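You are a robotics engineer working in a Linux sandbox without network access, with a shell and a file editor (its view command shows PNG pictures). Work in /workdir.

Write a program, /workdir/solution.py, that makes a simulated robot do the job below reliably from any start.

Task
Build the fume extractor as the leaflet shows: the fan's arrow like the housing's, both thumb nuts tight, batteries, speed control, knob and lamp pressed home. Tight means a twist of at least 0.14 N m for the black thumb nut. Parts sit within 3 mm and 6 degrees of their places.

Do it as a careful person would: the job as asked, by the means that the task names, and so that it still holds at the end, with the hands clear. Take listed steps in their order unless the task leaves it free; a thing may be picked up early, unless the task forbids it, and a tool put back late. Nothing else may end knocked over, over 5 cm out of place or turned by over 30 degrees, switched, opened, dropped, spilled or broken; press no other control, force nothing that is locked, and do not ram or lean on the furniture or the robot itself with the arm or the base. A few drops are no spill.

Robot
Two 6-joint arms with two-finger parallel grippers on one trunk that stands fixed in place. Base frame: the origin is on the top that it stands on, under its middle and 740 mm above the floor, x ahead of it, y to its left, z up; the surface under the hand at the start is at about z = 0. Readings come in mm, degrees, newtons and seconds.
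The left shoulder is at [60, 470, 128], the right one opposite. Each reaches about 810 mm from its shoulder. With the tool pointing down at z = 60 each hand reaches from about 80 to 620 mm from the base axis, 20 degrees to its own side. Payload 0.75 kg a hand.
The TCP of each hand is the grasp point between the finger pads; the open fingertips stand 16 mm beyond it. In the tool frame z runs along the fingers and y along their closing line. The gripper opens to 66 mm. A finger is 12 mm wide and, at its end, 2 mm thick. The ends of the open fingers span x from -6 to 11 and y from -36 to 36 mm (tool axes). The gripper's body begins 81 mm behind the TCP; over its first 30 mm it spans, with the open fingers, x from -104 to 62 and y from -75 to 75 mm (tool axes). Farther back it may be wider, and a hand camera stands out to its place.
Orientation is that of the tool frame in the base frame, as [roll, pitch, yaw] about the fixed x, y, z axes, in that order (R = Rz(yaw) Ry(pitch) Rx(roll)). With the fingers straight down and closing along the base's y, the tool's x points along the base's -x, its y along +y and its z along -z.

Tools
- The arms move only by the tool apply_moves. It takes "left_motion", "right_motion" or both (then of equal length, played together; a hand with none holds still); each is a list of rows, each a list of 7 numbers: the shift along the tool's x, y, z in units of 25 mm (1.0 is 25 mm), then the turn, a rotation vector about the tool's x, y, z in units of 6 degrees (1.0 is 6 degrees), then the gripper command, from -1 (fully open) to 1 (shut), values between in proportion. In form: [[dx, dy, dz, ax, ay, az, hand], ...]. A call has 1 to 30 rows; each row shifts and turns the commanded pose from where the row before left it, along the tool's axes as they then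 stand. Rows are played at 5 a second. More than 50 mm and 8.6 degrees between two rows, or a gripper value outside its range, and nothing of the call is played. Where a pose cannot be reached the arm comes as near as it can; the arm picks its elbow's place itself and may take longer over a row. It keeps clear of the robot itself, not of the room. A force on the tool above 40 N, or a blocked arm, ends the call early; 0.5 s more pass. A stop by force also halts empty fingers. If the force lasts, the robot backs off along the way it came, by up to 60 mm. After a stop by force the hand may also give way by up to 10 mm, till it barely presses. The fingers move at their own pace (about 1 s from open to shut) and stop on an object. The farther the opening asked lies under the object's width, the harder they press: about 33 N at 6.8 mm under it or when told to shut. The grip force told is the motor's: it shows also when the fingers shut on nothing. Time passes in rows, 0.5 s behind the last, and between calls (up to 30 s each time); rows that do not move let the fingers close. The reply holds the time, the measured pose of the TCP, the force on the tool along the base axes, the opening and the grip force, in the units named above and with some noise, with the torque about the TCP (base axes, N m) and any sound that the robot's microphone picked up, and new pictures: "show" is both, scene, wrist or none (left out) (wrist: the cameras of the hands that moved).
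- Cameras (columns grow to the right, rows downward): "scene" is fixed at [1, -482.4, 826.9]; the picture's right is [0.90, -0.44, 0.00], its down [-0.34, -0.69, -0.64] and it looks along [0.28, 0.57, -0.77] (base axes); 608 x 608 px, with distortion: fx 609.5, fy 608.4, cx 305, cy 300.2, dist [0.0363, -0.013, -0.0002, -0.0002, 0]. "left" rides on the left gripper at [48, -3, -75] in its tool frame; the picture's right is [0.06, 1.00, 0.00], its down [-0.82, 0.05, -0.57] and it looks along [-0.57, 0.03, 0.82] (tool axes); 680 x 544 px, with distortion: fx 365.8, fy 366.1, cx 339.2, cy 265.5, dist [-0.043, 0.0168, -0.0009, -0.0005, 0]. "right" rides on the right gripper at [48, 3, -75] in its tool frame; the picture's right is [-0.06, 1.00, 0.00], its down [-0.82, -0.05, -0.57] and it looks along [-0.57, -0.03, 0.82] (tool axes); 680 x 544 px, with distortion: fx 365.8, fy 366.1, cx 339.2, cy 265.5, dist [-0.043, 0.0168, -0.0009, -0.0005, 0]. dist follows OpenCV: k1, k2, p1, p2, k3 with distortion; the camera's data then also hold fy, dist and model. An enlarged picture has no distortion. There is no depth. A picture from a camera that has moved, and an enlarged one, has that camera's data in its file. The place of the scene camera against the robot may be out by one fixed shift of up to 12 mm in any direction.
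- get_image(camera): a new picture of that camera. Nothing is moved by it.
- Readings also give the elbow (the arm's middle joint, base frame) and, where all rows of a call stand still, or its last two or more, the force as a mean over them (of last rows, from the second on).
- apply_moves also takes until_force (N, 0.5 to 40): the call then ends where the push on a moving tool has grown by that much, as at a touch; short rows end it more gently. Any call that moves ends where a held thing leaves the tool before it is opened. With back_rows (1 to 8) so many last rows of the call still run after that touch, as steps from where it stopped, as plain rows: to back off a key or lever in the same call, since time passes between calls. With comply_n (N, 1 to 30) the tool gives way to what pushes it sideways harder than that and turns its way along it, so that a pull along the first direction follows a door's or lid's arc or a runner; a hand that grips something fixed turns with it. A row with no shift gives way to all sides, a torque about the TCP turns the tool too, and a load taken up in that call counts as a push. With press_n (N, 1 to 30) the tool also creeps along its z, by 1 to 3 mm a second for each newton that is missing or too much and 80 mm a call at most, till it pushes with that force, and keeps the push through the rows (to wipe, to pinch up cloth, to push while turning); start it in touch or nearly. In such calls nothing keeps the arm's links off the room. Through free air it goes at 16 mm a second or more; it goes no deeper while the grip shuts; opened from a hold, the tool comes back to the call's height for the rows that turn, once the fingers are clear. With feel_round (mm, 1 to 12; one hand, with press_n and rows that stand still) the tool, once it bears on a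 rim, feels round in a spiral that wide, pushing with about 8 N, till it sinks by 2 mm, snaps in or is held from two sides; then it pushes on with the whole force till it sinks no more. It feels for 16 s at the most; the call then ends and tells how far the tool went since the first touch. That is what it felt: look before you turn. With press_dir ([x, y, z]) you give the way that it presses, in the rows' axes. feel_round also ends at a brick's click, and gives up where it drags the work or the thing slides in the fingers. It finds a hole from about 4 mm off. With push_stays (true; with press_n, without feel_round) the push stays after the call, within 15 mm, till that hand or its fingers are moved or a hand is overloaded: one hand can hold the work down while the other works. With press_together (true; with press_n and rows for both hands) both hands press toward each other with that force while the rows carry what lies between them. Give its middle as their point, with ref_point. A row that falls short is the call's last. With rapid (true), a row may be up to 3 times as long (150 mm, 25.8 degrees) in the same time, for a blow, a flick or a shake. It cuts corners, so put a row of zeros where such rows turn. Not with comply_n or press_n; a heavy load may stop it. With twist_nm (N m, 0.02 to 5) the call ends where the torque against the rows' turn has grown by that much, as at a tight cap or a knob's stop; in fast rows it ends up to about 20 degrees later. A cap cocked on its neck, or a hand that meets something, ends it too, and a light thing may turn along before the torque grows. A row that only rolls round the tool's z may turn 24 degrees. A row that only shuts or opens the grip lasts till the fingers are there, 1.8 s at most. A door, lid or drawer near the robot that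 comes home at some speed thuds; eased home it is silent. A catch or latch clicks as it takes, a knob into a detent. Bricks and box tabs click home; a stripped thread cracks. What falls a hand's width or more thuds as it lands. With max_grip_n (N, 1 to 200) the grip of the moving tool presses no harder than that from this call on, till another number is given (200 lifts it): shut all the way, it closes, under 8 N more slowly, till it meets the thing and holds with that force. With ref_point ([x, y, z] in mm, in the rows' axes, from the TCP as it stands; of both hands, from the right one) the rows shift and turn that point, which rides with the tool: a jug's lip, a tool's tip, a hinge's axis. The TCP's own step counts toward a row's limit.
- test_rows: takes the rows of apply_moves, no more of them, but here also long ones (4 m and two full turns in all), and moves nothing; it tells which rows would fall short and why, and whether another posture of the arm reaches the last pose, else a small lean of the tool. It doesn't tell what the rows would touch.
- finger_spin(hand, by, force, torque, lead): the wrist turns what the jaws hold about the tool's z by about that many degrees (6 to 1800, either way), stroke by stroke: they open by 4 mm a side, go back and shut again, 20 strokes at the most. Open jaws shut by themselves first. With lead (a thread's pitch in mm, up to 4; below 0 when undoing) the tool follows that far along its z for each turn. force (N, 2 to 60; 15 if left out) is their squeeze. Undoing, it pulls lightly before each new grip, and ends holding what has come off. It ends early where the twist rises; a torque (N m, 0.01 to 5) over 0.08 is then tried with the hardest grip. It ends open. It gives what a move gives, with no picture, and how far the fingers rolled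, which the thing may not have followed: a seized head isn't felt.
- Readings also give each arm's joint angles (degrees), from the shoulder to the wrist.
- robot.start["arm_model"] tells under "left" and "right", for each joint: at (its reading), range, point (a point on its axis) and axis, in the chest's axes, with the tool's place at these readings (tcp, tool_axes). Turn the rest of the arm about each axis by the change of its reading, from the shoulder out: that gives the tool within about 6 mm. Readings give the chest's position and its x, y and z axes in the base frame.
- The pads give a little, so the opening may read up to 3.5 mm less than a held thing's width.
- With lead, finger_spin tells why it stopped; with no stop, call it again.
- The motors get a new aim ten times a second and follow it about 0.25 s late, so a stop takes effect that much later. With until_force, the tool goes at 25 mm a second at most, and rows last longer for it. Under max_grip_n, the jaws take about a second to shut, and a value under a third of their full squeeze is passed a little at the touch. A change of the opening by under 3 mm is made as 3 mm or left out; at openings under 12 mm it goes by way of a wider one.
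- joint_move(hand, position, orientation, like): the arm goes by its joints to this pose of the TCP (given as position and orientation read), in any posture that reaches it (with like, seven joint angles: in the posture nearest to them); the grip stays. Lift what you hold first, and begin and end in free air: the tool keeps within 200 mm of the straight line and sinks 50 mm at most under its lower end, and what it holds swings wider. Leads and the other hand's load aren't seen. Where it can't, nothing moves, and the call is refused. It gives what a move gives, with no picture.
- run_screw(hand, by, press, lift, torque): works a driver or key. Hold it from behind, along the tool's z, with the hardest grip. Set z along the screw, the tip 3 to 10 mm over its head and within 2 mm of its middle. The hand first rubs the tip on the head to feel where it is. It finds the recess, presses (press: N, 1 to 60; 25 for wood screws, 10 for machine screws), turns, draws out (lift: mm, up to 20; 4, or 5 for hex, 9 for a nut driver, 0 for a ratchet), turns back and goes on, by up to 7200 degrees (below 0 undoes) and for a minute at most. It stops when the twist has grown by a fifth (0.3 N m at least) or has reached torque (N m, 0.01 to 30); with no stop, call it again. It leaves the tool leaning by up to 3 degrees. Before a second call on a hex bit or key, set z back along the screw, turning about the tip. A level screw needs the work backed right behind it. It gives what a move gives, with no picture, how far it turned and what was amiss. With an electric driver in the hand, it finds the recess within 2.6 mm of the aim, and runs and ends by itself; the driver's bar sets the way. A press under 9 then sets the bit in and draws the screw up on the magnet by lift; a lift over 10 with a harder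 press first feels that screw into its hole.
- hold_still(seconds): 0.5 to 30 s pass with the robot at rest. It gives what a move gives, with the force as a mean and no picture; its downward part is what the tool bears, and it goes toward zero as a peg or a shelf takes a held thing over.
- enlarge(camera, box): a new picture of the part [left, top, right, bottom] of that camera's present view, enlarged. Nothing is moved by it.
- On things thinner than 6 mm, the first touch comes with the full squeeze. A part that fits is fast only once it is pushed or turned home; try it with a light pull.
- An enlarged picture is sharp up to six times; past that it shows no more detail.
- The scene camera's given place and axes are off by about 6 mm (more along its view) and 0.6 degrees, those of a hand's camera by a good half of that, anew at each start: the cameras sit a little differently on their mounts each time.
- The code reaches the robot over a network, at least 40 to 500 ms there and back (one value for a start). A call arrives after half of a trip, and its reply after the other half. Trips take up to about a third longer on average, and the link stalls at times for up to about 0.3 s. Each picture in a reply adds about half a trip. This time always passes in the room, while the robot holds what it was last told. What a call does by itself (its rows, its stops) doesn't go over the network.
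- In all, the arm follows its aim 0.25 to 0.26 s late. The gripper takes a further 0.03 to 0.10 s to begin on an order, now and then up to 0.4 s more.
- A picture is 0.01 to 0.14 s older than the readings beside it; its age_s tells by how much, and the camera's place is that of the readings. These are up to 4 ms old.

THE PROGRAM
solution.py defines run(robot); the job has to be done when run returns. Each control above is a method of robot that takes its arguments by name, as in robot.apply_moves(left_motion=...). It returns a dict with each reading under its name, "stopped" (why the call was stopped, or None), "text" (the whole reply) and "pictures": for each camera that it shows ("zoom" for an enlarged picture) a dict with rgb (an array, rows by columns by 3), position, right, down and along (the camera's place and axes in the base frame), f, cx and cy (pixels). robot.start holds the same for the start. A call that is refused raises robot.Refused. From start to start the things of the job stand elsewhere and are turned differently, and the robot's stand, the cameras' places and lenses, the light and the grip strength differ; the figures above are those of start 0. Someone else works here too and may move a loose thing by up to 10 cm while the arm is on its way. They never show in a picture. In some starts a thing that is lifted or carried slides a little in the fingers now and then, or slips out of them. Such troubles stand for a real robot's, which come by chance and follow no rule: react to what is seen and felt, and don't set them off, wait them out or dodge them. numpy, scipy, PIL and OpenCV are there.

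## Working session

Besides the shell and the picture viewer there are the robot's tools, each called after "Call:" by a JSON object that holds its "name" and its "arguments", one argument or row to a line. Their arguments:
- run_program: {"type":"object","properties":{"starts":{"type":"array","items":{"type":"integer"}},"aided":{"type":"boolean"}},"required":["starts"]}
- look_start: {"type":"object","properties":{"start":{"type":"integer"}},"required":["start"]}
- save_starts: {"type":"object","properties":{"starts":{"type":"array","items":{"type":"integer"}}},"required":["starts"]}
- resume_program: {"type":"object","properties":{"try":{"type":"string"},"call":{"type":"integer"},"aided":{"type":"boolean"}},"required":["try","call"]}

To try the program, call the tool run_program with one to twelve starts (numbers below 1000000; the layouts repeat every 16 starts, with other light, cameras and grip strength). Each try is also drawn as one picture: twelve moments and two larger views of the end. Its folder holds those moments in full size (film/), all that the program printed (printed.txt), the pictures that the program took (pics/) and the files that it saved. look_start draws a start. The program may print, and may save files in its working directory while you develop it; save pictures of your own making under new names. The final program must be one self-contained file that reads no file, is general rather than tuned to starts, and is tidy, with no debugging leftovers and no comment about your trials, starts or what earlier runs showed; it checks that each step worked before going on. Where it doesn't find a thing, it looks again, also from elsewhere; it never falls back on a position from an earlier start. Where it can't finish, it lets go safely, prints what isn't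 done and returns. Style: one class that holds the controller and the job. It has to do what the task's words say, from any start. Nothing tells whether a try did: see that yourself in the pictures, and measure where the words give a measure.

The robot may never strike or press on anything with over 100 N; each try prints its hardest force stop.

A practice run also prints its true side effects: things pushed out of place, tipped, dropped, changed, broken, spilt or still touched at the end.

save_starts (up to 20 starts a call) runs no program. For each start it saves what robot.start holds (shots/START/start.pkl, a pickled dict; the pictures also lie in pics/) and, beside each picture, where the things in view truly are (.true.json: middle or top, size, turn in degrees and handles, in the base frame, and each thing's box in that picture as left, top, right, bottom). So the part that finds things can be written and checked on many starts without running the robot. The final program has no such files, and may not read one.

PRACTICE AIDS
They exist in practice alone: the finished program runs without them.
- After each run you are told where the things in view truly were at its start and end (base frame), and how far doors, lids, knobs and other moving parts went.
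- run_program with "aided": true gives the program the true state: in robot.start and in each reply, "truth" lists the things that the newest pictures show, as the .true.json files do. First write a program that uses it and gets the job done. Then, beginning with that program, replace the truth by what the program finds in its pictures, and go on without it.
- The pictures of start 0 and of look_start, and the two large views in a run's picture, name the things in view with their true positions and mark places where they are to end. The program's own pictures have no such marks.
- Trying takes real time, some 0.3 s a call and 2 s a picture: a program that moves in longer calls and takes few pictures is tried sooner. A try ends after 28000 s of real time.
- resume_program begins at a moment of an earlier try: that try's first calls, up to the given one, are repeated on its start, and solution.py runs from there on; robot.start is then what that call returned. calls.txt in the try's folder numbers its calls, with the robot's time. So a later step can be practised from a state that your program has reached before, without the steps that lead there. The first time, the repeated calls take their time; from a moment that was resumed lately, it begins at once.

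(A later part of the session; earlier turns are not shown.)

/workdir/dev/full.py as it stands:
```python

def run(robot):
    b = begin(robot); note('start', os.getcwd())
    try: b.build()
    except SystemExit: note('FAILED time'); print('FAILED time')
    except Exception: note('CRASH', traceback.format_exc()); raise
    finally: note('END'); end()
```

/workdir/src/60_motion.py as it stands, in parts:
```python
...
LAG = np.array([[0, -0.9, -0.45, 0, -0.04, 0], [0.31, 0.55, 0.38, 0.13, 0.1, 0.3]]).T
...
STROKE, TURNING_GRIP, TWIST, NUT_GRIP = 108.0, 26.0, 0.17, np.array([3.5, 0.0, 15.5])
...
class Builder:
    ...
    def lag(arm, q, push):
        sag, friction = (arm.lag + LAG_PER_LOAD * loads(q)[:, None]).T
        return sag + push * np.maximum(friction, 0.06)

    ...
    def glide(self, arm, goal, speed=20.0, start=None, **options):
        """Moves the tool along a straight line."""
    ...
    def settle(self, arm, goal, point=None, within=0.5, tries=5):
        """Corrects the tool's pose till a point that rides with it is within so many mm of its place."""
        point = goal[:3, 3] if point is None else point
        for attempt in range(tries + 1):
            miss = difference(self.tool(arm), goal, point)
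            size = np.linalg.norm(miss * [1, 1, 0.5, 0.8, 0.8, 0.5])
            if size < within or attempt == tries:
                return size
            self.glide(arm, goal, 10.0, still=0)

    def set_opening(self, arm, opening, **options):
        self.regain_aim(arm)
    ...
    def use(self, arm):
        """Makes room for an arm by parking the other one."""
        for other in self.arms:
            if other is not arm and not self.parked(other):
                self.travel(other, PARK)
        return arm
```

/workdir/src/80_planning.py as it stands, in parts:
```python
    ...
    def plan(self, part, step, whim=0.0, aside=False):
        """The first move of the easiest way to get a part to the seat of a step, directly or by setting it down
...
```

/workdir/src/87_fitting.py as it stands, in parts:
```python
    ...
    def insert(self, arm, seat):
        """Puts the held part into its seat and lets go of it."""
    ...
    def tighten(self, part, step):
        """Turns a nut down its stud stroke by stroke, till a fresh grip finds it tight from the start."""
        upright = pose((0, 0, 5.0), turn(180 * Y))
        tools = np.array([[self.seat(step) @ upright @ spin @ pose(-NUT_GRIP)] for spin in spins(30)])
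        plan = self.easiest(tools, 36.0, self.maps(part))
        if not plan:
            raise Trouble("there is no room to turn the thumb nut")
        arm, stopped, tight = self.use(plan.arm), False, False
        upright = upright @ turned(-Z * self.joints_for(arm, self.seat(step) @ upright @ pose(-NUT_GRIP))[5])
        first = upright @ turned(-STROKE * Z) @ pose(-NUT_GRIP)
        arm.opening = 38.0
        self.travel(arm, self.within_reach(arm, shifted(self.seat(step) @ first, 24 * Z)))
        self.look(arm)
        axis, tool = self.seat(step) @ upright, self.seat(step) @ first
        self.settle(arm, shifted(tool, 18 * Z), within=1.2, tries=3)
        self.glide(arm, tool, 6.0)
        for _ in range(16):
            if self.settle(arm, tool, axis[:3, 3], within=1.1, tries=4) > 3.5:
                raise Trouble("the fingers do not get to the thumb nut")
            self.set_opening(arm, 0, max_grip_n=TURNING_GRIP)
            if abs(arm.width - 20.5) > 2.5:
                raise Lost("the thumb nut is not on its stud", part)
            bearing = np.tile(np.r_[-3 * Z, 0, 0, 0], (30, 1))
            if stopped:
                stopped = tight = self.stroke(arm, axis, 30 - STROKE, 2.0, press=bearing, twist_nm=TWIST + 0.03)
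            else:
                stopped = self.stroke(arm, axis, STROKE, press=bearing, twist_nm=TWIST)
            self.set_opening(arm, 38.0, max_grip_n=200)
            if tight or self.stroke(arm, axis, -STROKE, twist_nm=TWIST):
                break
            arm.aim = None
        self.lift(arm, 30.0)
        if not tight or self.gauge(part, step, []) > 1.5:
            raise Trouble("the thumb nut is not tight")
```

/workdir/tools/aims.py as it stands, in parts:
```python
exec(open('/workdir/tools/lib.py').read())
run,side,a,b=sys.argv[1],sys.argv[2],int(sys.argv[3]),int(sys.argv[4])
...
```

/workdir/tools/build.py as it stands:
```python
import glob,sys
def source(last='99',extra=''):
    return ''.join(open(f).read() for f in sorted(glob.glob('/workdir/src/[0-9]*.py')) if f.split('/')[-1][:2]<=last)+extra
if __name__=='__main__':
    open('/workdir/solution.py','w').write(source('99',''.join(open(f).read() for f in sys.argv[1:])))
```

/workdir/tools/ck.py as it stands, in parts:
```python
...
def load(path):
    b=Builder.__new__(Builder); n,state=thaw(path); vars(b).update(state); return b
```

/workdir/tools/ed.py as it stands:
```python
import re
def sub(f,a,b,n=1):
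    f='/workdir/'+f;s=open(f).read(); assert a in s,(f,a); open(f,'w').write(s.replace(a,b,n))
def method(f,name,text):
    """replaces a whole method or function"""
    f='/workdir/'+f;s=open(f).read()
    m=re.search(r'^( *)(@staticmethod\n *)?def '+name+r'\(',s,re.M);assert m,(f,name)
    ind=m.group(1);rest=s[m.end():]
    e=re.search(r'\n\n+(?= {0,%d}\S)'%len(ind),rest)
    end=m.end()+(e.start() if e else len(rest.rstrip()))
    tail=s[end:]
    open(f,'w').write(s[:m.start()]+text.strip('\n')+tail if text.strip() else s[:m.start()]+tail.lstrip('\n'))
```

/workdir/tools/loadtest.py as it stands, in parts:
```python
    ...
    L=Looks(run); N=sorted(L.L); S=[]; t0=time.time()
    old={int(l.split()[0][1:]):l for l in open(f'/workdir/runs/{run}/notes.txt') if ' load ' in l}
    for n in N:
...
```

```bash
cd /workdir && python3 - <<'E'
import sys; sys.path.insert(0,'/workdir/tools')
from ed import *
sub('src/60_motion.py','''                return size
            self.glide(arm, goal, 10.0, still=0)''','''                return size
            if attempt == 2 and size > 1.6:
                arm.aim, arm.lag[:, 0] = None, LAG[:, 0]
            self.glide(arm, goal, 10.0, still=0)''')
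sub('src/60_motion.py','''        """Corrects the tool's pose till a point that rides with it is within so many mm of its place."""''','''        """Corrects the tool's pose till a point that rides with it is within so many mm of its place. Where that
        goes slowly, the commanded pose has drifted, and is set anew."""''')
sub('src/87_fitting.py','arm, stopped, tight = self.use(plan.arm), False, False','arm, grip, stopped, tight = self.use(plan.arm), TURNING_GRIP, False, False')
sub('src/87_fitting.py','max_grip_n=TURNING_GRIP','max_grip_n=grip')
sub('src/87_fitting.py','''twist_nm=TWIST + 0.03)
''','''twist_nm=TWIST + 0.03)
                grip += 4
''')
E
ls runs; grep -B3 -A3 "left the tool\|thud\|pop" runs/01[4-6]*/notes.txt | grep -v CHECKP | sed 's/  */ /g;s/runs.//;s/notes.txt//' | cut -c1-170 | head -120
```

```text
011_start1
011_start10
011_start11
011_start12
011_start14
011_start15
011_start2
011_start4
011_start5
011_start6
011_start8
011_start9
014_start12
014_start3
014_start5
014_start6
014_start7
014_start9
015_start0
015_start1
015_start10
015_start11
015_start13
015_start14
015_start15
015_start2
015_start3
015_start4
015_start6
015_start8
016_start0
016_start11
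016_start14
016_start3
016_start4
017_start1
017_start10
017_start2
017_start4
017_start6
017_start9
014_start3/-[136 419s] SPIN [ 44.99 1.54 118.97] [-55.02 40.14 45.97 4.69 91.45 175.93] 20.6 [ 9.3 -11.8 5.8]
014_start3/-[138 422s] look l 0.80 [-0.13 0.44 0.28 0. -0.08 -0.06]
014_start3/-[138 422s] VERIFY thumb nut q0.61 s0.77 [-0.39 1.86 2.83 1.98 1.18 -0.01]
014_start3/:[139 424s] STOP apply_moves stopped in row 7 (left hand): the held thing left the tool; the commanded pose is now the measured one
014_start3/:[139 424s] TEXT stopped in row 7 (left hand): the held thing left the tool; the commanded pose is now the measured one
014_start3/-[141 426s] look l 0.96 [-0.28 0.92 0.01 0.25 0.06 0.05]
014_start3/-[143 430s] look l 0.75 [-0.59 -0.28 0. -0.13 0.03 0.06]
014_start3/-[145 435s] look l 0.79 [-0.01 -0.91 0.58 0.16 0.07 0.23]
--
015_start1/-[451 1027s] load 0.62 change [ 0.07 0.05 -0.07 -0.02 -0.7 -0.01] total [ 0.31 0.11 2.53 -0.05 -1.63 -0.01] w 20.8
015_start1/-[457 1037s] settle from [-0.34 -1.98 0.13 -1.1 -0.29 -0.09] to [ 1.44 -1.68 4.09 -0.62 -0.49 -0. ]
015_start1/-[458 1040s] push 2.0 miss [-0.36 -0.02 1.67 -0.15 0.01 0.22] F [ 4.2 -5.2 0.5]
015_start1/:[460 1043s] TEXT heard: thud
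015_start1/-[460 1043s] opening 36.9 36.8 moved [ 0.26 -0.23 5.42 -0.27 -0.16 -0.01]
015_start1/-[462 1047s] look l 0.25 [-0. 0.01 0.4 0. -0. -0. ]
015_start1/-[465 1054s] look l 0.42 [ 0.11 0.56 0.11 -0.12 -0.06 -0.01]
--
015_start14/-[449 1069s] roll to -160.0 got -159.2 at [ 45.88 -0.57 119.28] T [0.05, 0.12, -0.11] F [ 3.7 -3.6 0.5] w 33.1 0.2
015_start14/-[452 1073s] settle from [ 1.38 -0.57 1.29 -0.23 0.42 0.02] to [ 0.09 -1.42 4.34 -0.46 -0.27 -0.09]
015_start14/-[453 1074s] opening 0 20.9 moved [ 1.69 0.4 0.01 0.12 -0.07 0.11]
015_start14/:[455 1078s] STOP apply_moves stopped in row 5 (left hand): the held thing left the tool; the commanded pose is now the measured one
015_start14/:[455 1078s] TEXT stopped in row 5 (left hand): the held thing left the tool; the commanded pose is now the measured one
015_start14/-[455 1078s] roll to 160.0 got -51.4 at [ 36.35 -1.23 123.24] T [-0.05, -0.14, -0.12] F [ 1.6 -4.7 5. ] w 0.0 25.5
015_start14/-[458 1083s] opening 33.0 33.0 moved [ 2.09 -0.31 -0.37 -0.02 -0.3 0.2 ]
015_start14/-[459 1085s] roll to -160.0 got -158.9 at [ 40.32 -5.33 125.55] T [-0.29, -0.2, -0.2] F [-9. 10.6 -6.1] w 33.4 1.4
--
015_start14/-[487 1138s] roll to -160.0 got -159.4 at [ 45.34 -1.84 114.8 ] T [0.04, 0.11, -0.18] F [ 7.3 -10. 5. ] w 33.2 0.4
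015_start14/-[488 1139s] settle from [ 0.84 -1.84 -3.18 -0.17 -0.2 -0.03] to [ 0.11 -0.33 0.77 -0.09 -0.06 -0.2 ]
015_start14/-[489 1141s] opening 0 20.2 moved [ 1.29 -0.3 0.41 -0.17 -0.15 -0. ]
015_start14/:[491 1144s] STOP apply_moves stopped in row 3 (left hand): the held thing left the tool; the commanded pose is now the measured one
015_start14/:[491 1144s] TEXT stopped in row 3 (left hand): the held thing left the tool; the commanded pose is now the measured one
015_start14/-[491 1144s] roll to 160.0 got -92.4 at [ 33.21 -7.33 119.04] T [0.02, 0.11, -0.07] F [ 2. -2.5 0.4] w 0.0 12.4
015_start14/-[494 1149s] opening 33.0 32.8 moved [ 1.2 -0.11 0.32 -0.1 -0.2 0.11]
015_start14/-[495 1151s] roll to -160.0 got -158.8 at [ 39.2 -9.43 119.59] T [-0.05, 0.01, -0.3] F [-1.6 3.8 -4.1] w 33.7 2.6
--
015_start14/-[504 1170s] roll to -160.0 got -159.3 at [ 43.63 -3.35 114.67] T [-0.06, -0.06, -0.1] F [-5.2 6.3 -3. ] w 32.7 0.1
015_start14/-[507 1174s] settle from [-0.9 -3.36 -3.3 -0.31 -0.03 -0.33] to [ 0.1 0.49 -3.54 0.37 0.16 -0.3 ]
015_start14/-[508 1176s] opening 0 20.2 moved [ 1.3 -0.91 0.14 -0.19 -0.46 -0.11]
015_start14/:[510 1180s] STOP apply_moves stopped in row 6 (left hand): the held thing left the tool; the commanded pose is now the measured one
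015_start14/:[510 1180s] TEXT stopped in row 6 (left hand): the held thing left the tool; the commanded pose is now the measured one
015_start14/-[510 1180s] roll to 160.0 got -40.7 at [ 32.52 -1.71 117.03] T [-0.04, -0.09, -0.05] F [-3.9 4. -0.7] w 0.0 26.4
015_start14/-[513 1184s] opening 33.0 33.0 moved [-1.1 -0. 0.1 0.22 0.05 -0.1 ]
015_start14/-[514 1187s] roll to -160.0 got -158.8 at [ 40.96 -4.63 117.29] T [0.12, 0.0, -0.29] F [-0.7 1.6 -1.8] w 33.7 2.0
--
015_start3/-[372 733s] roll to -160.0 got -159.6 at [ 51.3 1.88 115.29] T [0.13, 0.03, -0.13] F [-0.9 3.3 -0.1] w 33.5 0.5
015_start3/-[373 734s] settle from [ 6.77 1.87 -2.67 -0.45 -0.35 -0.43] to [ 0.14 0.3 -0.9 0.02 0.09 0. ]
015_start3/-[374 736s] opening 0 20.6 moved [ 0.1 -0.94 5.04 -0.37 -0.53 0.01]
015_start3/:[376 739s] STOP apply_moves stopped in row 5 (left hand): the held thing left the tool; the commanded pose is now the measured one
015_start3/:[376 739s] TEXT stopped in row 5 (left hand): the held thing left the tool; the commanded pose is now the measured one
015_start3/-[376 739s] roll to 160.0 got -64.0 at [ 31.59 -4.82 120.64] T [0.06, 0.09, -0.11] F [ 0.5 -2. 1.4] w 0.0 26.1
015_start3/-[379 743s] opening 33.0 33.0 moved [ 0.5 -0.6 0.09 -0.28 -0.14 -0. ]
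015_start3/-[380 745s] roll to -160.0 got -159.2 at [ 37.47 -6.83 125.26] T [0.07, 0.14, -0.4] F [ 17.5 -20.4 4.3] w 34.0 3.0
--
015_start3/-[400 782s] settle from [-0.17 -0.7 6.73 -0.12 0.22 0.02] to [0.39 0.32 2.08 0.03 0.04 0.26]
015_start3/-[403 787s] settle from [ 1.16 -0.55 1.09 -0.24 -0.08 0.25] to [ 0.67 -0.34 -0.1 -0.24 -0.08 0.23]
015_start3/-[404 789s] opening 0 20.2 moved [-0.17 1. 0.25 0. -0.31 -0.42]
015_start3/:[406 792s] STOP apply_moves stopped in row 6 (left hand): the held thing left the tool; the commanded pose is now the measured one
015_start3/:[406 792s] TEXT stopped in row 6 (left hand): the held thing left the tool; the commanded pose is now the measured one
015_start3/-[406 792s] roll to 160.0 got -52.3 at [ 33.46 2.03 119.36] T [-0.05, -0.13, -0.09] F [-5.9 7.6 -2.2] w 0.0 26.0
015_start3/-[409 796s] opening 33.0 33.0 moved [ 6.96 -1.12 -0.81 -1.14 -0.64 0.6 ]
015_start3/-[410 798s] roll to -160.0 got -158.8 at [ 39.51 -5.13 121.34] T [-0.16, -0.09, -0.32] F [-1.9 2.3 -1.4] w 33.5 1.4
--
015_start3/-[424 824s] STOP apply_moves stopped in row 8 (left hand): the torque grew by the amount asked; the commanded pose is now the measured one
015_start3/-[424 824s] TEXT stopped in row 8 (left hand): the torque grew by the amount asked; the commanded pose is now the measured one
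015_start3/-[424 824s] roll to 160.0 got -28.7 at [ 59.36 -2.2 120.6 ] T [-0.21, -0.24, -0.08] F [-8.4 11.7 -7.2] w 15.8 14.7
015_start3/:[426 827s] STOP apply_moves stopped in row 3 (left hand): the held thing left the tool; the commanded pose is now the measured one
015_start3/:[426 827s] TEXT stopped in row 3 (left hand): the held thing left the tool; the commanded pose is now the measured one
015_start3/-[428 830s] opening 33.0 33.0 moved [ 0.79 -0.3 0.49 -0.26 -0.1 -0.02]
015_start3/-[429 832s] roll to -160.0 got -159.2 at [ 69.08 0.58 128.15] T [0.16, -0.02, -0.12] F [ 0.1 1.5 -0.1] w 33.0 0.2
015_start3/-[431 834s] settle from [24.58 0.59 10.46 -3.02 -3.48 0.22] to [-0.58 -0.68 -0.77 -0.01 0.21 0.04]
--
015_start3/-[437 849s] roll to -160.0 got -159.3 at [ 45.47 -0.89 116.03] T [0.1, -0.04, -0.13] F [-0.8 2.8 -2.3] w 32.8 0.0
015_start3/-[440 852s] settle from [ 0.87 -0.92 -1.94 -0.41 0.01 -1.3 ] to [-0.51 0.48 0.57 0.01 0.11 0.04]
015_start3/-[441 854s] opening 0 20.9 moved [ 0.42 1.11 -0.1 -0.1 -0.03 0.28]
015_start3/:[443 858s] STOP apply_moves stopped in row 8 (left hand): the held thing left the tool; the commanded pose is now the measured one
015_start3/:[443 858s] TEXT stopped in row 8 (left hand): the held thing left the tool; the commanded pose is now the measured one
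015_start3/-[443 858s] roll to 160.0 got 16.5 at [ 52.52 -2.08 127.15] T [-0.21, -0.36, 0.1] F [0.4 0.7 1.2] w 0.0 26.0
015_start3/-[446 862s] opening 33.0 33.2 moved [0.01 0.5 0.03 0.31 0. 0.23]
015_start3/-[447 864s] roll to -160.0 got -158.6 at [ 61.53 7.19 126.09] T [-0.04, -0.03, -0.4] F [1.2 3.6 4.9] w 33.0 0.1
--
015_start3/-[469 906s] settle from [-0.23 -1.07 3.8 0.14 -0.05 0.16] to [-0.38 0.46 -1.21 0.18 0.16 0.31]
015_start3/-[470 908s] settle from [ 0.41 -0.5 0.5 -0.17 0.03 0.11] to [ 0.41 -0.5 0.5 -0.17 0.03 0.11]
015_start3/-[471 910s] opening 0 20.9 moved [-0.39 -0.51 -0.16 -0.01 -0.31 -0.31]
015_start3/:[473 914s] STOP apply_moves stopped in row 6 (left hand): the held thing left the tool; the commanded pose is now the measured one
015_start3/:[473 914s] TEXT stopped in row 6 (left hand): the held thing left the tool; the commanded pose is now the measured one
015_start3/-[473 914s] roll to 160.0 got -39.8 at [ 40.67 3.14 118.96] T [-0.06, -0.15, -0.04] F [-0.5 -0.2 2.4] w 0.0 25.8
015_start3/-[476 917s] opening 33.0 33.0 moved [ 4.5 1.3 -1.88 -0.3 -0.34 0.47]
015_start3/-[477 919s] roll to -160.0 got -159.3 at [ 40.02 5.46 117.47] T [-0.06, 0.02, -0.1] F [-8. 9.4 -4.3] w 33.0 0.1
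--
015_start3/-[484 934s] roll to -160.0 got -159.0 at [ 45.74 0.01 118.42] T [-0.03, -0.09, -0.17] F [ 5.9 -7.3 0.8] w 33.0 0.0
015_start3/-[486 936s] settle from [ 1.13 -0.02 0.48 -0.71 0.03 -1.45] to [ 0.58 -0.07 0.61 0.04 0. 0.11]
015_start3/-[487 937s] opening 0 20.8 moved [-0.88 -0.1 -0.09 -0.26 -0.18 -0.14]
015_start3/:[489 942s] STOP apply_moves stopped in row 8 (left hand): the held thing left the tool; the commanded pose is now the measured one
015_start3/:[489 942s] TEXT stopped in row 8 (left hand): the held thing left the tool; the commanded pose is now the measured one
015_start3/-[489 942s] roll to 160.0 got 5.7 at [ 45.88 10.14 119.12] T [-0.14, -0.09, -0.13] F [ 3.7 -3.5 5. ] w 0.0 25.9
015_start3/-[492 947s] opening 33.0 32.7 moved [ 9.43 8. 0.53 0.7 -0.4 1.1 ]
015_start3/-[493 949s] roll to -160.0 got -159.3 at [ 47.91 10.24 118.5 ] T [-0.1, -0.01, -0.13] F [-1.8 4.7 -1.6] w 33.1 0.1
--
015_start3/-[619 1191s] roll to -160.0 got -159.0 at [-42.66 -2.88 118.01] T [-0.04, -0.07, -0.17] F [-0.2 0.2 -1.1] w 33.0 0.1
015_start3/-[620 1192s] settle from [ 1.71 -2.9 0.06 -0.54 -0.4 -1.72] to [-0.09 0.77 -1.15 0.12 0.05 -0.11]
015_start3/-[621 1193s] opening 0 20.5 moved [-1.45 2.32 0.31 0.55 0.27 0.33]
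015_start3/:[623 1198s] STOP apply_moves stopped in row 8 (left hand): the held thing left the tool; the commanded pose is now the measured one
015_start3/:[623 1198s] TEXT stopped in row 8 (left hand): the held thing left the tool; the commanded pose is now the measured one
015_start3/-[623 1198s] roll to 160.0 got 3.6 at [-34.5 -2.99 127.37] T [0.03, 0.11, -0.01] F [-1.2 1.7 -2.7] w 0.0 26.0
015_start3/-[626 1202s] opening 33.0 32.9 moved [-0.95 1.59 0.37 0.62 -0.16 -0.25]
015_start3/-[627 1204s] roll to -160.0 got -159.3 at [-38.49 2.86 132.46] T [0.24, 0.35, -0.34] F [ 2.8 -5.4 7.6] w 33.7 2.1
--
015_start3/-[1262 2266s] load 0.80 change [ 0.01 -0. -0.03 -0. 0.01 0. ] total [-2.43 0.14 -1.46 0.43 -0.15 0.06] w 18.1
015_start3/-[1268 2272s] settle from [-0.74 0.35 -1. -0.25 0.05 0.11] to [-0.09 0.5 -0.78 -0.04 -0.25 -0.01]
015_start3/-[1269 2275s] push 2.0 miss [-0.48 1.69 5.72 0.25 -0.36 0.38] F [-4.8 -2. 13.5]
015_start3/:[1270 2276s] TEXT heard: pop
015_start3/-[1271 2277s] TEXT heard: snap
015_start3/-[1271 2277s] look r 0.28 [ 0.1 0.2 -0. -0. -0. -0. ]
015_start3/-[1271 2277s] load 0.67 change [-0.09 -0.01 0.1 0.06 -0.08 0. ] total [-2.51 0.13 -1.36 0.48 -0.23 0.06] w 18.1
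--
016_start0/-[184 492s] push 2.0 miss [-2.03 -1.33 -1.72 -0.5 0.32 0.06] F [ 0.4 -0.3 -3.3]
016_start0/-[185 493s] look r 0.79 [-0.1 0.1 0.3 0. 0. -0. ] H [-0.26 0.16 -0.03]
016_start0/-[185 493s] load 0.77 change [-0.01 0.01 0.04 0.01 -0.3 -0. ] total [-1.31 0.34 -1.48 0.09 -0.33 -0.02] w 20.3
016_start0/:[187 496s] TEXT heard: thud
016_start0/-[187 496s] opening 37.4 37.1 moved [-0.2 0.3 0.2 0.13 0.05 0.02]
```

```bash
cd /workdir && tail -qn1 runs/017*/notes.txt; nproc; free -m; python3 - <<'E'
import pickle,glob,collections
for f in sorted(glob.glob('/workdir/runs/017*/log.pkl')):
    L=pickle.load(open(f,'rb')); print(f[14:26],len(L),'pics',sum('show' in k for n,k,r in L),'rows',sum(len(k.get('left_motion',k.get('right_motion',[]))) for n,k,r in L),collections.Counter(n for n,k,r in L))
E
grep -h "CHECKPOINT DONE\|CHECKPOINT inv" runs/017_start9/notes.txt | tr '\n' ' '
```

```text
[767 1903s] cpu 180 MB 524
[914 1824s] cpu 185 MB 541
[833 1724s] cpu 184 MB 547
[881 1976s] cpu 215 MB 589
[861 1951s] cpu 163 MB 535
[810 1688s] cpu 190 MB 579
2
               total        used        free      shared  buff/cache   available
Mem:            3984         349        3405          13         465        3635
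Swap:              0           0           0
017_start1/l 767 pics 146 rows 4392 Counter({'apply_moves': 732, 'joint_move': 35})
017_start10/ 914 pics 163 rows 4512 Counter({'apply_moves': 876, 'joint_move': 38})
017_start2/l 833 pics 149 rows 4412 Counter({'apply_moves': 791, 'joint_move': 42})
017_start4/l 881 pics 177 rows 5066 Counter({'apply_moves': 831, 'joint_move': 50})
017_start6/l 861 pics 140 rows 4627 Counter({'apply_moves': 803, 'joint_move': 58})
017_start9/l 810 pics 143 rows 4377 Counter({'apply_moves': 768, 'joint_move': 42})
[49 158s] CHECKPOINT inventory [86 233s] CHECKPOINT DONE 0 fan [109 270s] CHECKPOINT DONE 1 fleece filter [138 313s] CHECKPOINT DONE 2 pleated filter [168 357s] CHECKPOINT DONE 3 carbon filter [199 401s] CHECKPOINT DONE 4 grille [225 443s] CHECKPOINT DONE 5 grille [250 480s] CHECKPOINT DONE 6 lid [375 808s] CHECKPOINT DONE 7 thumb nut [539 1181s] CHECKPOINT DONE 8 thumb nut [602 1315s] CHECKPOINT DONE 9 battery [649 1396s] CHECKPOINT DONE 10 battery [709 1513s] CHECKPOINT DONE 11 speed control [753 1595s] CHECKPOINT DONE 12 lamp [805 1678s] CHECKPOINT DONE 13 knob 
```

```bash
cd /workdir && grep -l "slipped out" runs/01[4-7]*/notes.txt; python3 tools/build.py dev/common.py dev/full.py && timeout 500 python3 tools/dry.py 8 2>&1 | tail -25
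```

```text
runs/016_start0/notes.txt
== 8  fan:l25 12>12| flee:l22 0>0| plea:l22 0>0| carb:l22 7>8| gril:l22 0>0| gril:l22 15>15| lid:l14 0>0| thum:r21 11>11| thum:r21 3>3| batt:r38 30>60 LEE -14.0 travel batt:r20 7>7| batt:r38 0>0 batt:l38 37>53| spee:r30 42>48 spee:l6 4>4| lamp:r18 23>64| knob:r20 5>0 knob:r20 45>45|The fume extractor is built.
33 s 595 sim
```

```bash
cd /workdir && grep -B6 -A12 "slipped out" runs/016_start0/notes.txt | grep -v CHECKP | sed 's/  */ /g' | cut -c1-170
```

```text
[282 813s] part thumb nut [-35.26 -0.15 124.71] axis [ 0.04 -0.02 1. ]
[284 816s] settle from [-2.99 1.38 -0.06 -0.01 0.1 -0.18] to [-0.4 0.46 0.46 0.04 0.1 0.25]
[285 817s] settle from [-0.46 -0.28 -0.56 0.17 0.09 -0.06] to [-0.46 -0.28 -0.56 0.17 0.09 -0.06]
[286 819s] opening 0 20.6 moved [-0.58 -1.3 0.17 -0.29 0.08 -0.18]
[288 824s] STOP apply_moves stopped in row 12 (right hand): the held thing left the tool; the commanded pose is now the measured one
[288 824s] TEXT stopped in row 12 (right hand): the held thing left the tool; the commanded pose is now the measured one
[288 824s] TROUBLE in advance Lost('the thumb nut slipped out of the fingers') ['bring', 'travel', 'follow', 'send']
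[288 824s] CRASH Traceback (most recent call last):
 File "solution.py", line 2264, in run
 for step in (6, 7, 8): b.persist(b.advance, step, 3)
 ~~~~~~~~~^^^^^^^^^^^^^^^^^^^^
 File "solution.py", line 2103, in persist
 raise Trouble(f"the {STEPS[step][0].name} could not be fitted")
<run_path>.Trouble: the thumb nut could not be fitted

[288 824s] END
[288 824s] cpu 205 MB 523
```

Call:
{"name": "run_program", "arguments": {
  "starts": [16,19,21,23,24,27]
}}

```text
start 16: the program ran to its end; ended at 2455 s after 929 calls; force stops 0; side effects: none; picture: runs/018_start16/film.png
truly, at the start (base frame, mm): intake grille middle [278.0, 377.0, 59.0], turned -90.0 degrees; fleece filter middle [278.0, 332.0, 59.0], turned -90.0 degrees; pleated filter middle [278.0, 284.0, 59.0], turned -90.0 degrees; carbon filter middle [278.0, 232.0, 59.0], turned -90.0 degrees; extractor fan middle [278.0, 174.0, 52.0], turned -90.0 degrees; intake grille middle [393.0, 377.0, 59.0], turned -90.0 degrees; extractor lid middle [419.0, 277.0, 30.0], turned 78.0 degrees; black thumb nut middle [292.0, -301.0, 14.0], turned 22.0 degrees; slide-in battery middle [387.0, 151.0, 18.0], turned 177.0 degrees; black thumb nut middle [190.0, -22.0, 8.0], turned 100.0 degrees; slide-in battery middle [227.0, -242.0, 18.0], turned 76.0 degrees; speed control middle [152.0, -149.0, 13.0], turned -21.0 degrees; speed knob middle [350.0, -95.0, 16.0], turned 16.0 degrees; pilot lamp middle [220.0, -297.0, 16.0], turned -55.0 degrees; blue work t-shirt middle [351.0, -477.0, 44.0], its own corners (two of the hem, then the upper outer ends) [[342.0, -383.0, 3.0], [370.0, -488.0, 2.0], [221.0, -396.0, 12.0], [410.0, -408.0, 1.0]], the middle of its top edge [318.0,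 -587.0, 5.0], 12% lying open; extractor housing middle [306.0, 22.0, 67.0], turned -90.0 degrees
truly, at the end (base frame, mm): intake grille middle [334.0, 78.0, 61.0], turned -91.0 degrees; fleece filter middle [333.0, 61.0, 61.0], turned -91.0 degrees; extractor lid middle [333.0, 23.0, 116.0], turned 89.0 degrees; black thumb nut middle [378.0, 22.0, 120.0], turned -45.0 degrees; slide-in battery middle [255.0, 54.0, 53.0], turned 89.0 degrees; black thumb nut middle [289.0, 23.0, 120.0], turned 75.0 degrees; slide-in battery middle [256.0, 96.0, 53.0], turned 89.0 degrees; speed control middle [255.0, 2.0, 39.0], turned 89.0 degrees; speed knob middle [255.0, 2.0, 56.0], turned -119.0 degrees; pilot lamp middle [254.0, -46.0, 46.0], turned 81.0 degrees; blue work t-shirt middle [351.0, -477.0, 44.0], its own corners (two of the hem, then the upper outer ends) [[342.0, -383.0, 3.0], [370.0, -488.0, 2.0], [221.0, -396.0, 12.0], [410.0, -408.0, 1.0]], the middle of its top edge [318.0, -587.0, 5.0], 12% lying open
speed control: the speed control is not where it was
lamp: the lamp does not go into its seat
The fume extractor is built.

start 19: the program ran to its end; ended at 1764 s after 822 calls; force stops 0; side effects: none; picture: runs/018_start19/film.png
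truly, at the start (base frame, mm): intake grille middle [278.0, 377.0, 59.0], turned -90.0 degrees; fleece filter middle [278.0, 332.0, 59.0], turned -90.0 degrees; pleated filter middle [278.0, 284.0, 59.0], turned -90.0 degrees; carbon filter middle [278.0, 232.0, 59.0], turned -90.0 degrees; extractor fan middle [147.0, 65.0, 40.0], turned -52.0 degrees; intake grille middle [393.0, 377.0, 59.0], turned -90.0 degrees; extractor lid middle [403.0, 257.0, 30.0], turned -90.0 degrees; black thumb nut middle [246.0, -164.0, 14.0], turned 91.0 degrees; slide-in battery middle [470.0, -9.0, 18.0], turned -11.0 degrees; black thumb nut middle [379.0, -238.0, 14.0], turned 142.0 degrees; slide-in battery middle [342.0, -333.0, 18.0], turned 165.0 degrees; speed control middle [138.0, -134.0, 13.0], turned -61.0 degrees; speed knob middle [457.0, -139.0, 16.0], turned -133.0 degrees; pilot lamp middle [225.0, -218.0, 16.0], turned -165.0 degrees; extractor housing middle [306.0, 22.0, 67.0], turned -90.0 degrees; extractor work board middle [338.0, 32.0, 13.0], turned -90.0 degrees
truly, at the end (base frame, mm): intake grille middle [332.0, -32.0, 61.0], turned -90.0 degrees; extractor fan middle [333.0, -6.0, 54.0], turned -90.0 degrees; extractor lid middle [332.0, 22.0, 116.0], turned -90.0 degrees; black thumb nut middle [288.0, 22.0, 120.0], turned 69.0 degrees; slide-in battery middle [255.0, 94.0, 53.0], turned 90.0 degrees; black thumb nut middle [377.0, 22.0, 120.0], turned 110.0 degrees; slide-in battery middle [254.0, 52.0, 53.0], turned -90.0 degrees; speed control middle [255.0, 0.0, 39.0], turned 90.0 degrees; speed knob middle [255.0, 0.0, 56.0], turned 2.0 degrees; pilot lamp middle [255.0, -48.0, 46.0], turned 143.0 degrees; blue work t-shirt middle [351.0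, -477.0, 44.0], its own corners (two of the hem, then the upper outer ends) [[343.0, -383.0, 3.0], [370.0, -488.0, 2.0], [222.0, -396.0, 12.0], [410.0, -408.0, 1.0]], the middle of its top edge [319.0, -587.0, 5.0], 12% lying open
thumb nut: the thumb nut is not tight
The fume extractor is built.

start 21: the program ran to its end; ended at 2154 s after 916 calls; force stops 0; side effects: none; picture: runs/018_start21/film.png
truly, at the start (base frame, mm): intake grille middle [278.0, 377.0, 59.0], turned -90.0 degrees; fleece filter middle [278.0, 332.0, 59.0], turned -90.0 degrees; pleated filter middle [278.0, 284.0, 59.0], turned -90.0 degrees; carbon filter middle [278.0, 232.0, 59.0], turned -90.0 degrees; extractor fan middle [153.0, 159.0, 40.0], turned 134.0 degrees; intake grille middle [393.0, 377.0, 59.0], turned -90.0 degrees; extractor lid middle [403.0, 257.0, 30.0], turned -90.0 degrees; black thumb nut middle [203.0, -262.0, 14.0], turned 129.0 degrees; slide-in battery middle [425.0, -45.0, 18.0], turned -118.0 degrees; black thumb nut middle [280.0, -112.0, 14.0], turned 32.0 degrees; slide-in battery middle [189.0, -196.0, 17.0], turned -180.0 degrees; speed control middle [281.0, -316.0, 21.0], turned 43.0 degrees; speed knob middle [411.0, 88.0, 16.0], turned 29.0 degrees; pilot lamp middle [199.0, -122.0, 16.0], turned -147.0 degrees; blue work t-shirt middle [351.0, -477.0, 44.0], its own corners (two of the hem, then the upper outer ends) [[342.0, -383.0, 3.0], [370.0, -488.0, 2.0], [221.0, -396.0, 12.0], [410.0, -408.0, 1.0]], the middle of its top edge [318.0, -587.0, 5.0], 12% lying open; extractor housing middle [306.0, 22.0, 67.0], turned -90.0 degrees
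truly, at the end (base frame, mm): intake grille middle [333.0, -34.0, 61.0], turned -90.0 degrees; extractor fan middle [333.0, -6.0, 54.0], turned -90.0 degrees; extractor lid middle [332.0, 23.0, 116.0], turned -90.0 degrees; black thumb nut middle [288.0, 22.0, 120.0], turned 124.0 degrees; slide-in battery middle [255.0, 93.0, 53.0], turned 90.0 degrees; black thumb nut middle [377.0, 22.0, 120.0], turned -10.0 degrees; slide-in battery middle [255.0, 51.0, 53.0], turned -90.0 degrees; speed control middle [255.0, -1.0, 39.0], turned -89.0 degrees; speed knob middle [255.0, -1.0, 56.0], turned 159.0 degrees; pilot lamp middle [255.0, -49.0, 46.0], turned -74.0 degrees; blue work t-shirt middle [351.0, -477.0, 44.0], its own corners (two of the hem, then the upper outer ends) [[342.0, -383.0, 3.0], [370.0, -488.0, 2.0], [221.0, -396.0, 12.0], [410.0, -408.0, 1.0]], the middle of its top edge [318.0, -587.0, 5.0], 12% lying open
speed control: the speed control is not in its seat
The fume extractor is built.

start 23: the program ran to its end; ended at 1626 s after 649 calls; force stops 0; side effects: none; picture: runs/018_start23/film.png
truly, at the start (base frame, mm): intake grille middle [278.0, 377.0, 59.0], turned -90.0 degrees; fleece filter middle [278.0, 332.0, 59.0], turned -90.0 degrees; pleated filter middle [278.0, 284.0, 59.0], turned -90.0 degrees; carbon filter middle [278.0, 232.0, 59.0], turned -90.0 degrees; extractor fan middle [147.0, 198.0, 13.0], turned 97.0 degrees; intake grille middle [393.0, 377.0, 59.0], turned -90.0 degrees; extractor lid middle [403.0, 257.0, 30.0], turned -90.0 degrees; black thumb nut middle [226.0, -285.0, 14.0], turned -66.0 degrees; slide-in battery middle [419.0, -21.0, 18.0], turned -110.0 degrees; black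 thumb nut middle [126.0, -161.0, 6.0], turned 33.0 degrees; slide-in battery middle [335.0, -313.0, 18.0], turned 105.0 degrees; speed control middle [282.0, -169.0, 21.0], turned 89.0 degrees; speed knob middle [407.0, -101.0, 16.0], turned 118.0 degrees; pilot lamp middle [214.0, -230.0, 16.0], turned -132.0 degrees; extractor housing middle [306.0, 22.0, 67.0], turned -90.0 degrees; extractor work board middle [338.0, 32.0, 13.0], turned -90.0 degrees
truly, at the end (base frame, mm): intake grille middle [332.0, 78.0, 61.0], turned -90.0 degrees; extractor lid middle [332.0, 23.0, 116.0], turned -90.0 degrees; black thumb nut middle [288.0, 22.0, 120.0], turned -90.0 degrees; slide-in battery middle [419.0, -21.0, 18.0], turned -111.0 degrees; black thumb nut middle [377.0, 23.0, 120.0], turned -76.0 degrees; slide-in battery middle [254.0, 52.0, 53.0], turned 90.0 degrees; speed control middle [282.0, -169.0, 21.0], turned 89.0 degrees; speed knob middle [407.0, -101.0, 16.0], turned 118.0 degrees; pilot lamp middle [213.0, -230.0, 16.0], turned -132.0 degrees; blue work t-shirt middle [351.0, -477.0, 44.0], its own corners (two of the hem, then the upper outer ends) [[343.0, -383.0, 3.0], [370.0, -488.0, 2.0], [222.0, -396.0, 12.0], [410.0, -408.0, 1.0]], the middle of its top edge [319.0, -587.0, 5.0], 12% lying open
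battery: the fingers do not get to the battery
battery: the battery lies where it can't be grasped
battery: the battery lies where it can't be grasped
battery: the battery lies where it can't be grasped
battery: the battery lies where it can't be grasped
battery: the battery lies where it can't be grasped
battery: the battery lies where it can't be grasped
battery: the battery lies where it can't be grasped
battery: the battery lies where it can't be grasped
Stopped: the battery could not be fitted. Not done: battery, speed control, lamp, knob

start 24: the program ran to its end; ended at 1235 s after 455 calls; force stops 0; side effects: none; picture: runs/018_start24/film.png
truly, at the start (base frame, mm): intake grille middle [278.0, 377.0, 59.0], turned -90.0 degrees; fleece filter middle [278.0, 332.0, 59.0], turned -90.0 degrees; pleated filter middle [278.0, 284.0, 59.0], turned -90.0 degrees; carbon filter middle [278.0, 232.0, 59.0], turned -90.0 degrees; extractor fan middle [184.0, 124.0, 40.0], turned 1.0 degrees; intake grille middle [393.0, 377.0, 59.0], turned -90.0 degrees; extractor lid middle [403.0, 257.0, 30.0], turned -90.0 degrees; black thumb nut middle [308.0, -212.0, 14.0], turned 79.0 degrees; slide-in battery middle [295.0, -123.0, 18.0], turned -158.0 degrees; black thumb nut middle [425.0, -237.0, 14.0], turned 20.0 degrees; slide-in battery middle [285.0, -319.0, 18.0], turned 2.0 degrees; speed control middle [382.0, -263.0, 21.0], turned 144.0 degrees; speed knob middle [500.0, -180.0, 10.0], turned 87.0 degrees; pilot lamp middle [200.0, -20.0, 16.0], turned 160.0 degrees; extractor housing middle [306.0, 22.0, 67.0], turned -90.0 degrees; extractor work board middle [338.0, 32.0, 13.0], turned -90.0 degrees
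truly, at the end (base frame, mm): intake grille middle [332.0, -34.0, 61.0], turned -90.0 degrees; intake grille middle [332.0, 76.0, 61.0], turned -90.0 degrees; extractor lid middle [332.0, 22.0, 116.0], turned -90.0 degrees; black thumb nut middle [288.0, 21.0, 120.0], turned 61.0 degrees; slide-in battery middle [295.0, -123.0, 18.0], turned -157.0 degrees; black thumb nut middle [377.0, 22.0, 120.0], turned 18.0 degrees; slide-in battery middle [285.0, -319.0, 18.0], turned 1.0 degrees; speed control middle [382.0, -263.0, 21.0], turned 144.0 degrees; speed knob middle [500.0, -180.0, 10.0], turned 87.0 degrees; pilot lamp middle [200.0, -20.0, 16.0], turned 160.0 degrees; blue work t-shirt middle [351.0, -477.0, 44.0], its own corners (two of the hem, then the upper outer ends) [[342.0, -383.0, 3.0], [370.0, -488.0, 2.0], [221.0, -396.0, 12.0], [410.0, -408.0, 1.0]], the middle of its top edge [318.0, -587.0, 5.0], 12% lying open
battery: there is no free way for the arm
battery: there is no free way for the arm
battery: there is no free way for the arm
battery: there is no free way for the arm
battery: there is no free way for the arm
battery: there is no free way for the arm
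battery: the arm was stopped on its way
battery: there is no free way for the arm
Stopped: the battery could not be fitted. Not done: battery, battery, speed control, lamp, knob

start 27: the program ran to its end; ended at 1624 s after 661 calls; force stops 0; side effects: none; picture: runs/018_start27/film.png
truly, at the start (base frame, mm): intake grille middle [278.0, 377.0, 59.0], turned -90.0 degrees; fleece filter middle [278.0, 332.0, 59.0], turned -90.0 degrees; pleated filter middle [278.0, 284.0, 59.0], turned -90.0 degrees; carbon filter middle [278.0, 232.0, 59.0], turned -90.0 degrees; extractor fan middle [200.0, 155.0, 48.0], turned 179.0 degrees; intake grille middle [393.0, 377.0, 59.0], turned -90.0 degrees; extractor lid middle [422.0, 274.0, 30.0], turned -91.0 degrees; black thumb nut middle [444.0, -242.0, 14.0], turned -104.0 degrees; slide-in battery middle [417.0, 100.0, 18.0], turned 42.0 degrees; slide-in battery middle [373.0, -238.0, 18.0], turned 169.0 degrees; speed control middle [311.0, -289.0, 21.0], turned -58.0 degrees; speed knob middle [429.0, -129.0, 16.0], turned -36.0 degrees; extractor housing middle [306.0, 22.0, 67.0], turned -90.0 degrees; extractor work board middle [338.0, 32.0, 13.0], turned -90.0 degrees; leaflet middle [613.0, 47.0, 133.0], turned -88.0 degrees
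truly, at the end (base frame, mm): extractor lid middle [333.0, 22.0, 116.0], turned -89.0 degrees; slide-in battery middle [254.0, 93.0, 53.0], turned 91.0 degrees; slide-in battery middle [255.0, 51.0, 53.0], turned 91.0 degrees; speed control middle [255.0, -1.0, 39.0], turned 90.0 degrees; speed knob middle [255.0, -1.0, 56.0], turned 107.0 degrees; pilot lamp middle [256.0, -49.0, 46.0], turned -142.0 degrees; blue work t-shirt middle [351.0, -477.0, 44.0], its own corners (two of the hem, then the upper outer ends) [[342.0, -383.0, 3.0], [370.0, -488.0, 2.0], [221.0, -396.0, 12.0], [410.0, -408.0, 1.0]], the middle of its top edge [318.0, -587.0, 5.0], 12% lying open
The fume extractor is built.
```

```bash
cd /workdir; cat tools/sumry.py | head -30; python3 tools/sumry.py 018 27 | cut -c1-1500
```

```text
import sys,glob,re,os
for d in sorted(glob.glob(f'/workdir/runs/{sys.argv[1]}_start*'),key=lambda s:int(s.split('start')[-1])):
    if sys.argv[2:] and d.split('start')[-1] not in sys.argv[2:]: continue
    if not os.path.exists(d+'/notes.txt'): continue
    L=open(d+'/notes.txt').read().splitlines(); out=[]; G=[]
    for l in L:
        m=re.match(r'\[(\d+) (\d+)s\] (.*)',l)
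        if not m: continue
        n,t,x=m.groups()
        if x.startswith('GAUGE'): w=re.search(r'GAUGE (\w+)[a-z ]* (\S+) q(\S+)',x); G.append(f'{w[1][:3]}{w[2]}/{w[3][1:]}')
        elif x.startswith('PRESS DOWN'): G.append('P')
        elif 'heard' in x: G.append('!'+x.split('heard:')[1].strip().replace('snap',''))
        elif x.startswith(('TROUBLE','FAILED','CRASH','FOUND','SHOVE','RECOVER')) or 'STOP' in x and 'twist' not in x and 'torque' not in x and 'left the tool' not in x: out.append(f'   [{n}] '+re.sub(r'array|\s+(?=\s)','',x)[:170])
    print(d.split('/')[-1],L[-1][:30],'done',sum('DONE' in l for l in L),'picks',sum('PLAN' in l for l in L),' '.join(G)); last=None
    for o in out:
        k=o.split('] ',1)[1][:60]
        if k!=last: print(o)
        last=k
018_start27 [661 1624s] cpu 127 MB 524 done 14 picks 17 fan-0.8/.51 fle-1.1/.90 ple-1.3/.86 car0.2/.89 gri-0.7/.86 gri-0.8/.82 lid0.4/.77 thu4.1/.82 thu-0.2/.87 thu5.0/.80 thu-0.1/.82 ! bat-1.6/.74 ! bat-0.0/.76 spe1.4/.88 P ! spe1.6/.85 lam2.1/.63 P ! lam0.9/.70 kno1.5/.75 P ! kno1.1/.83
```

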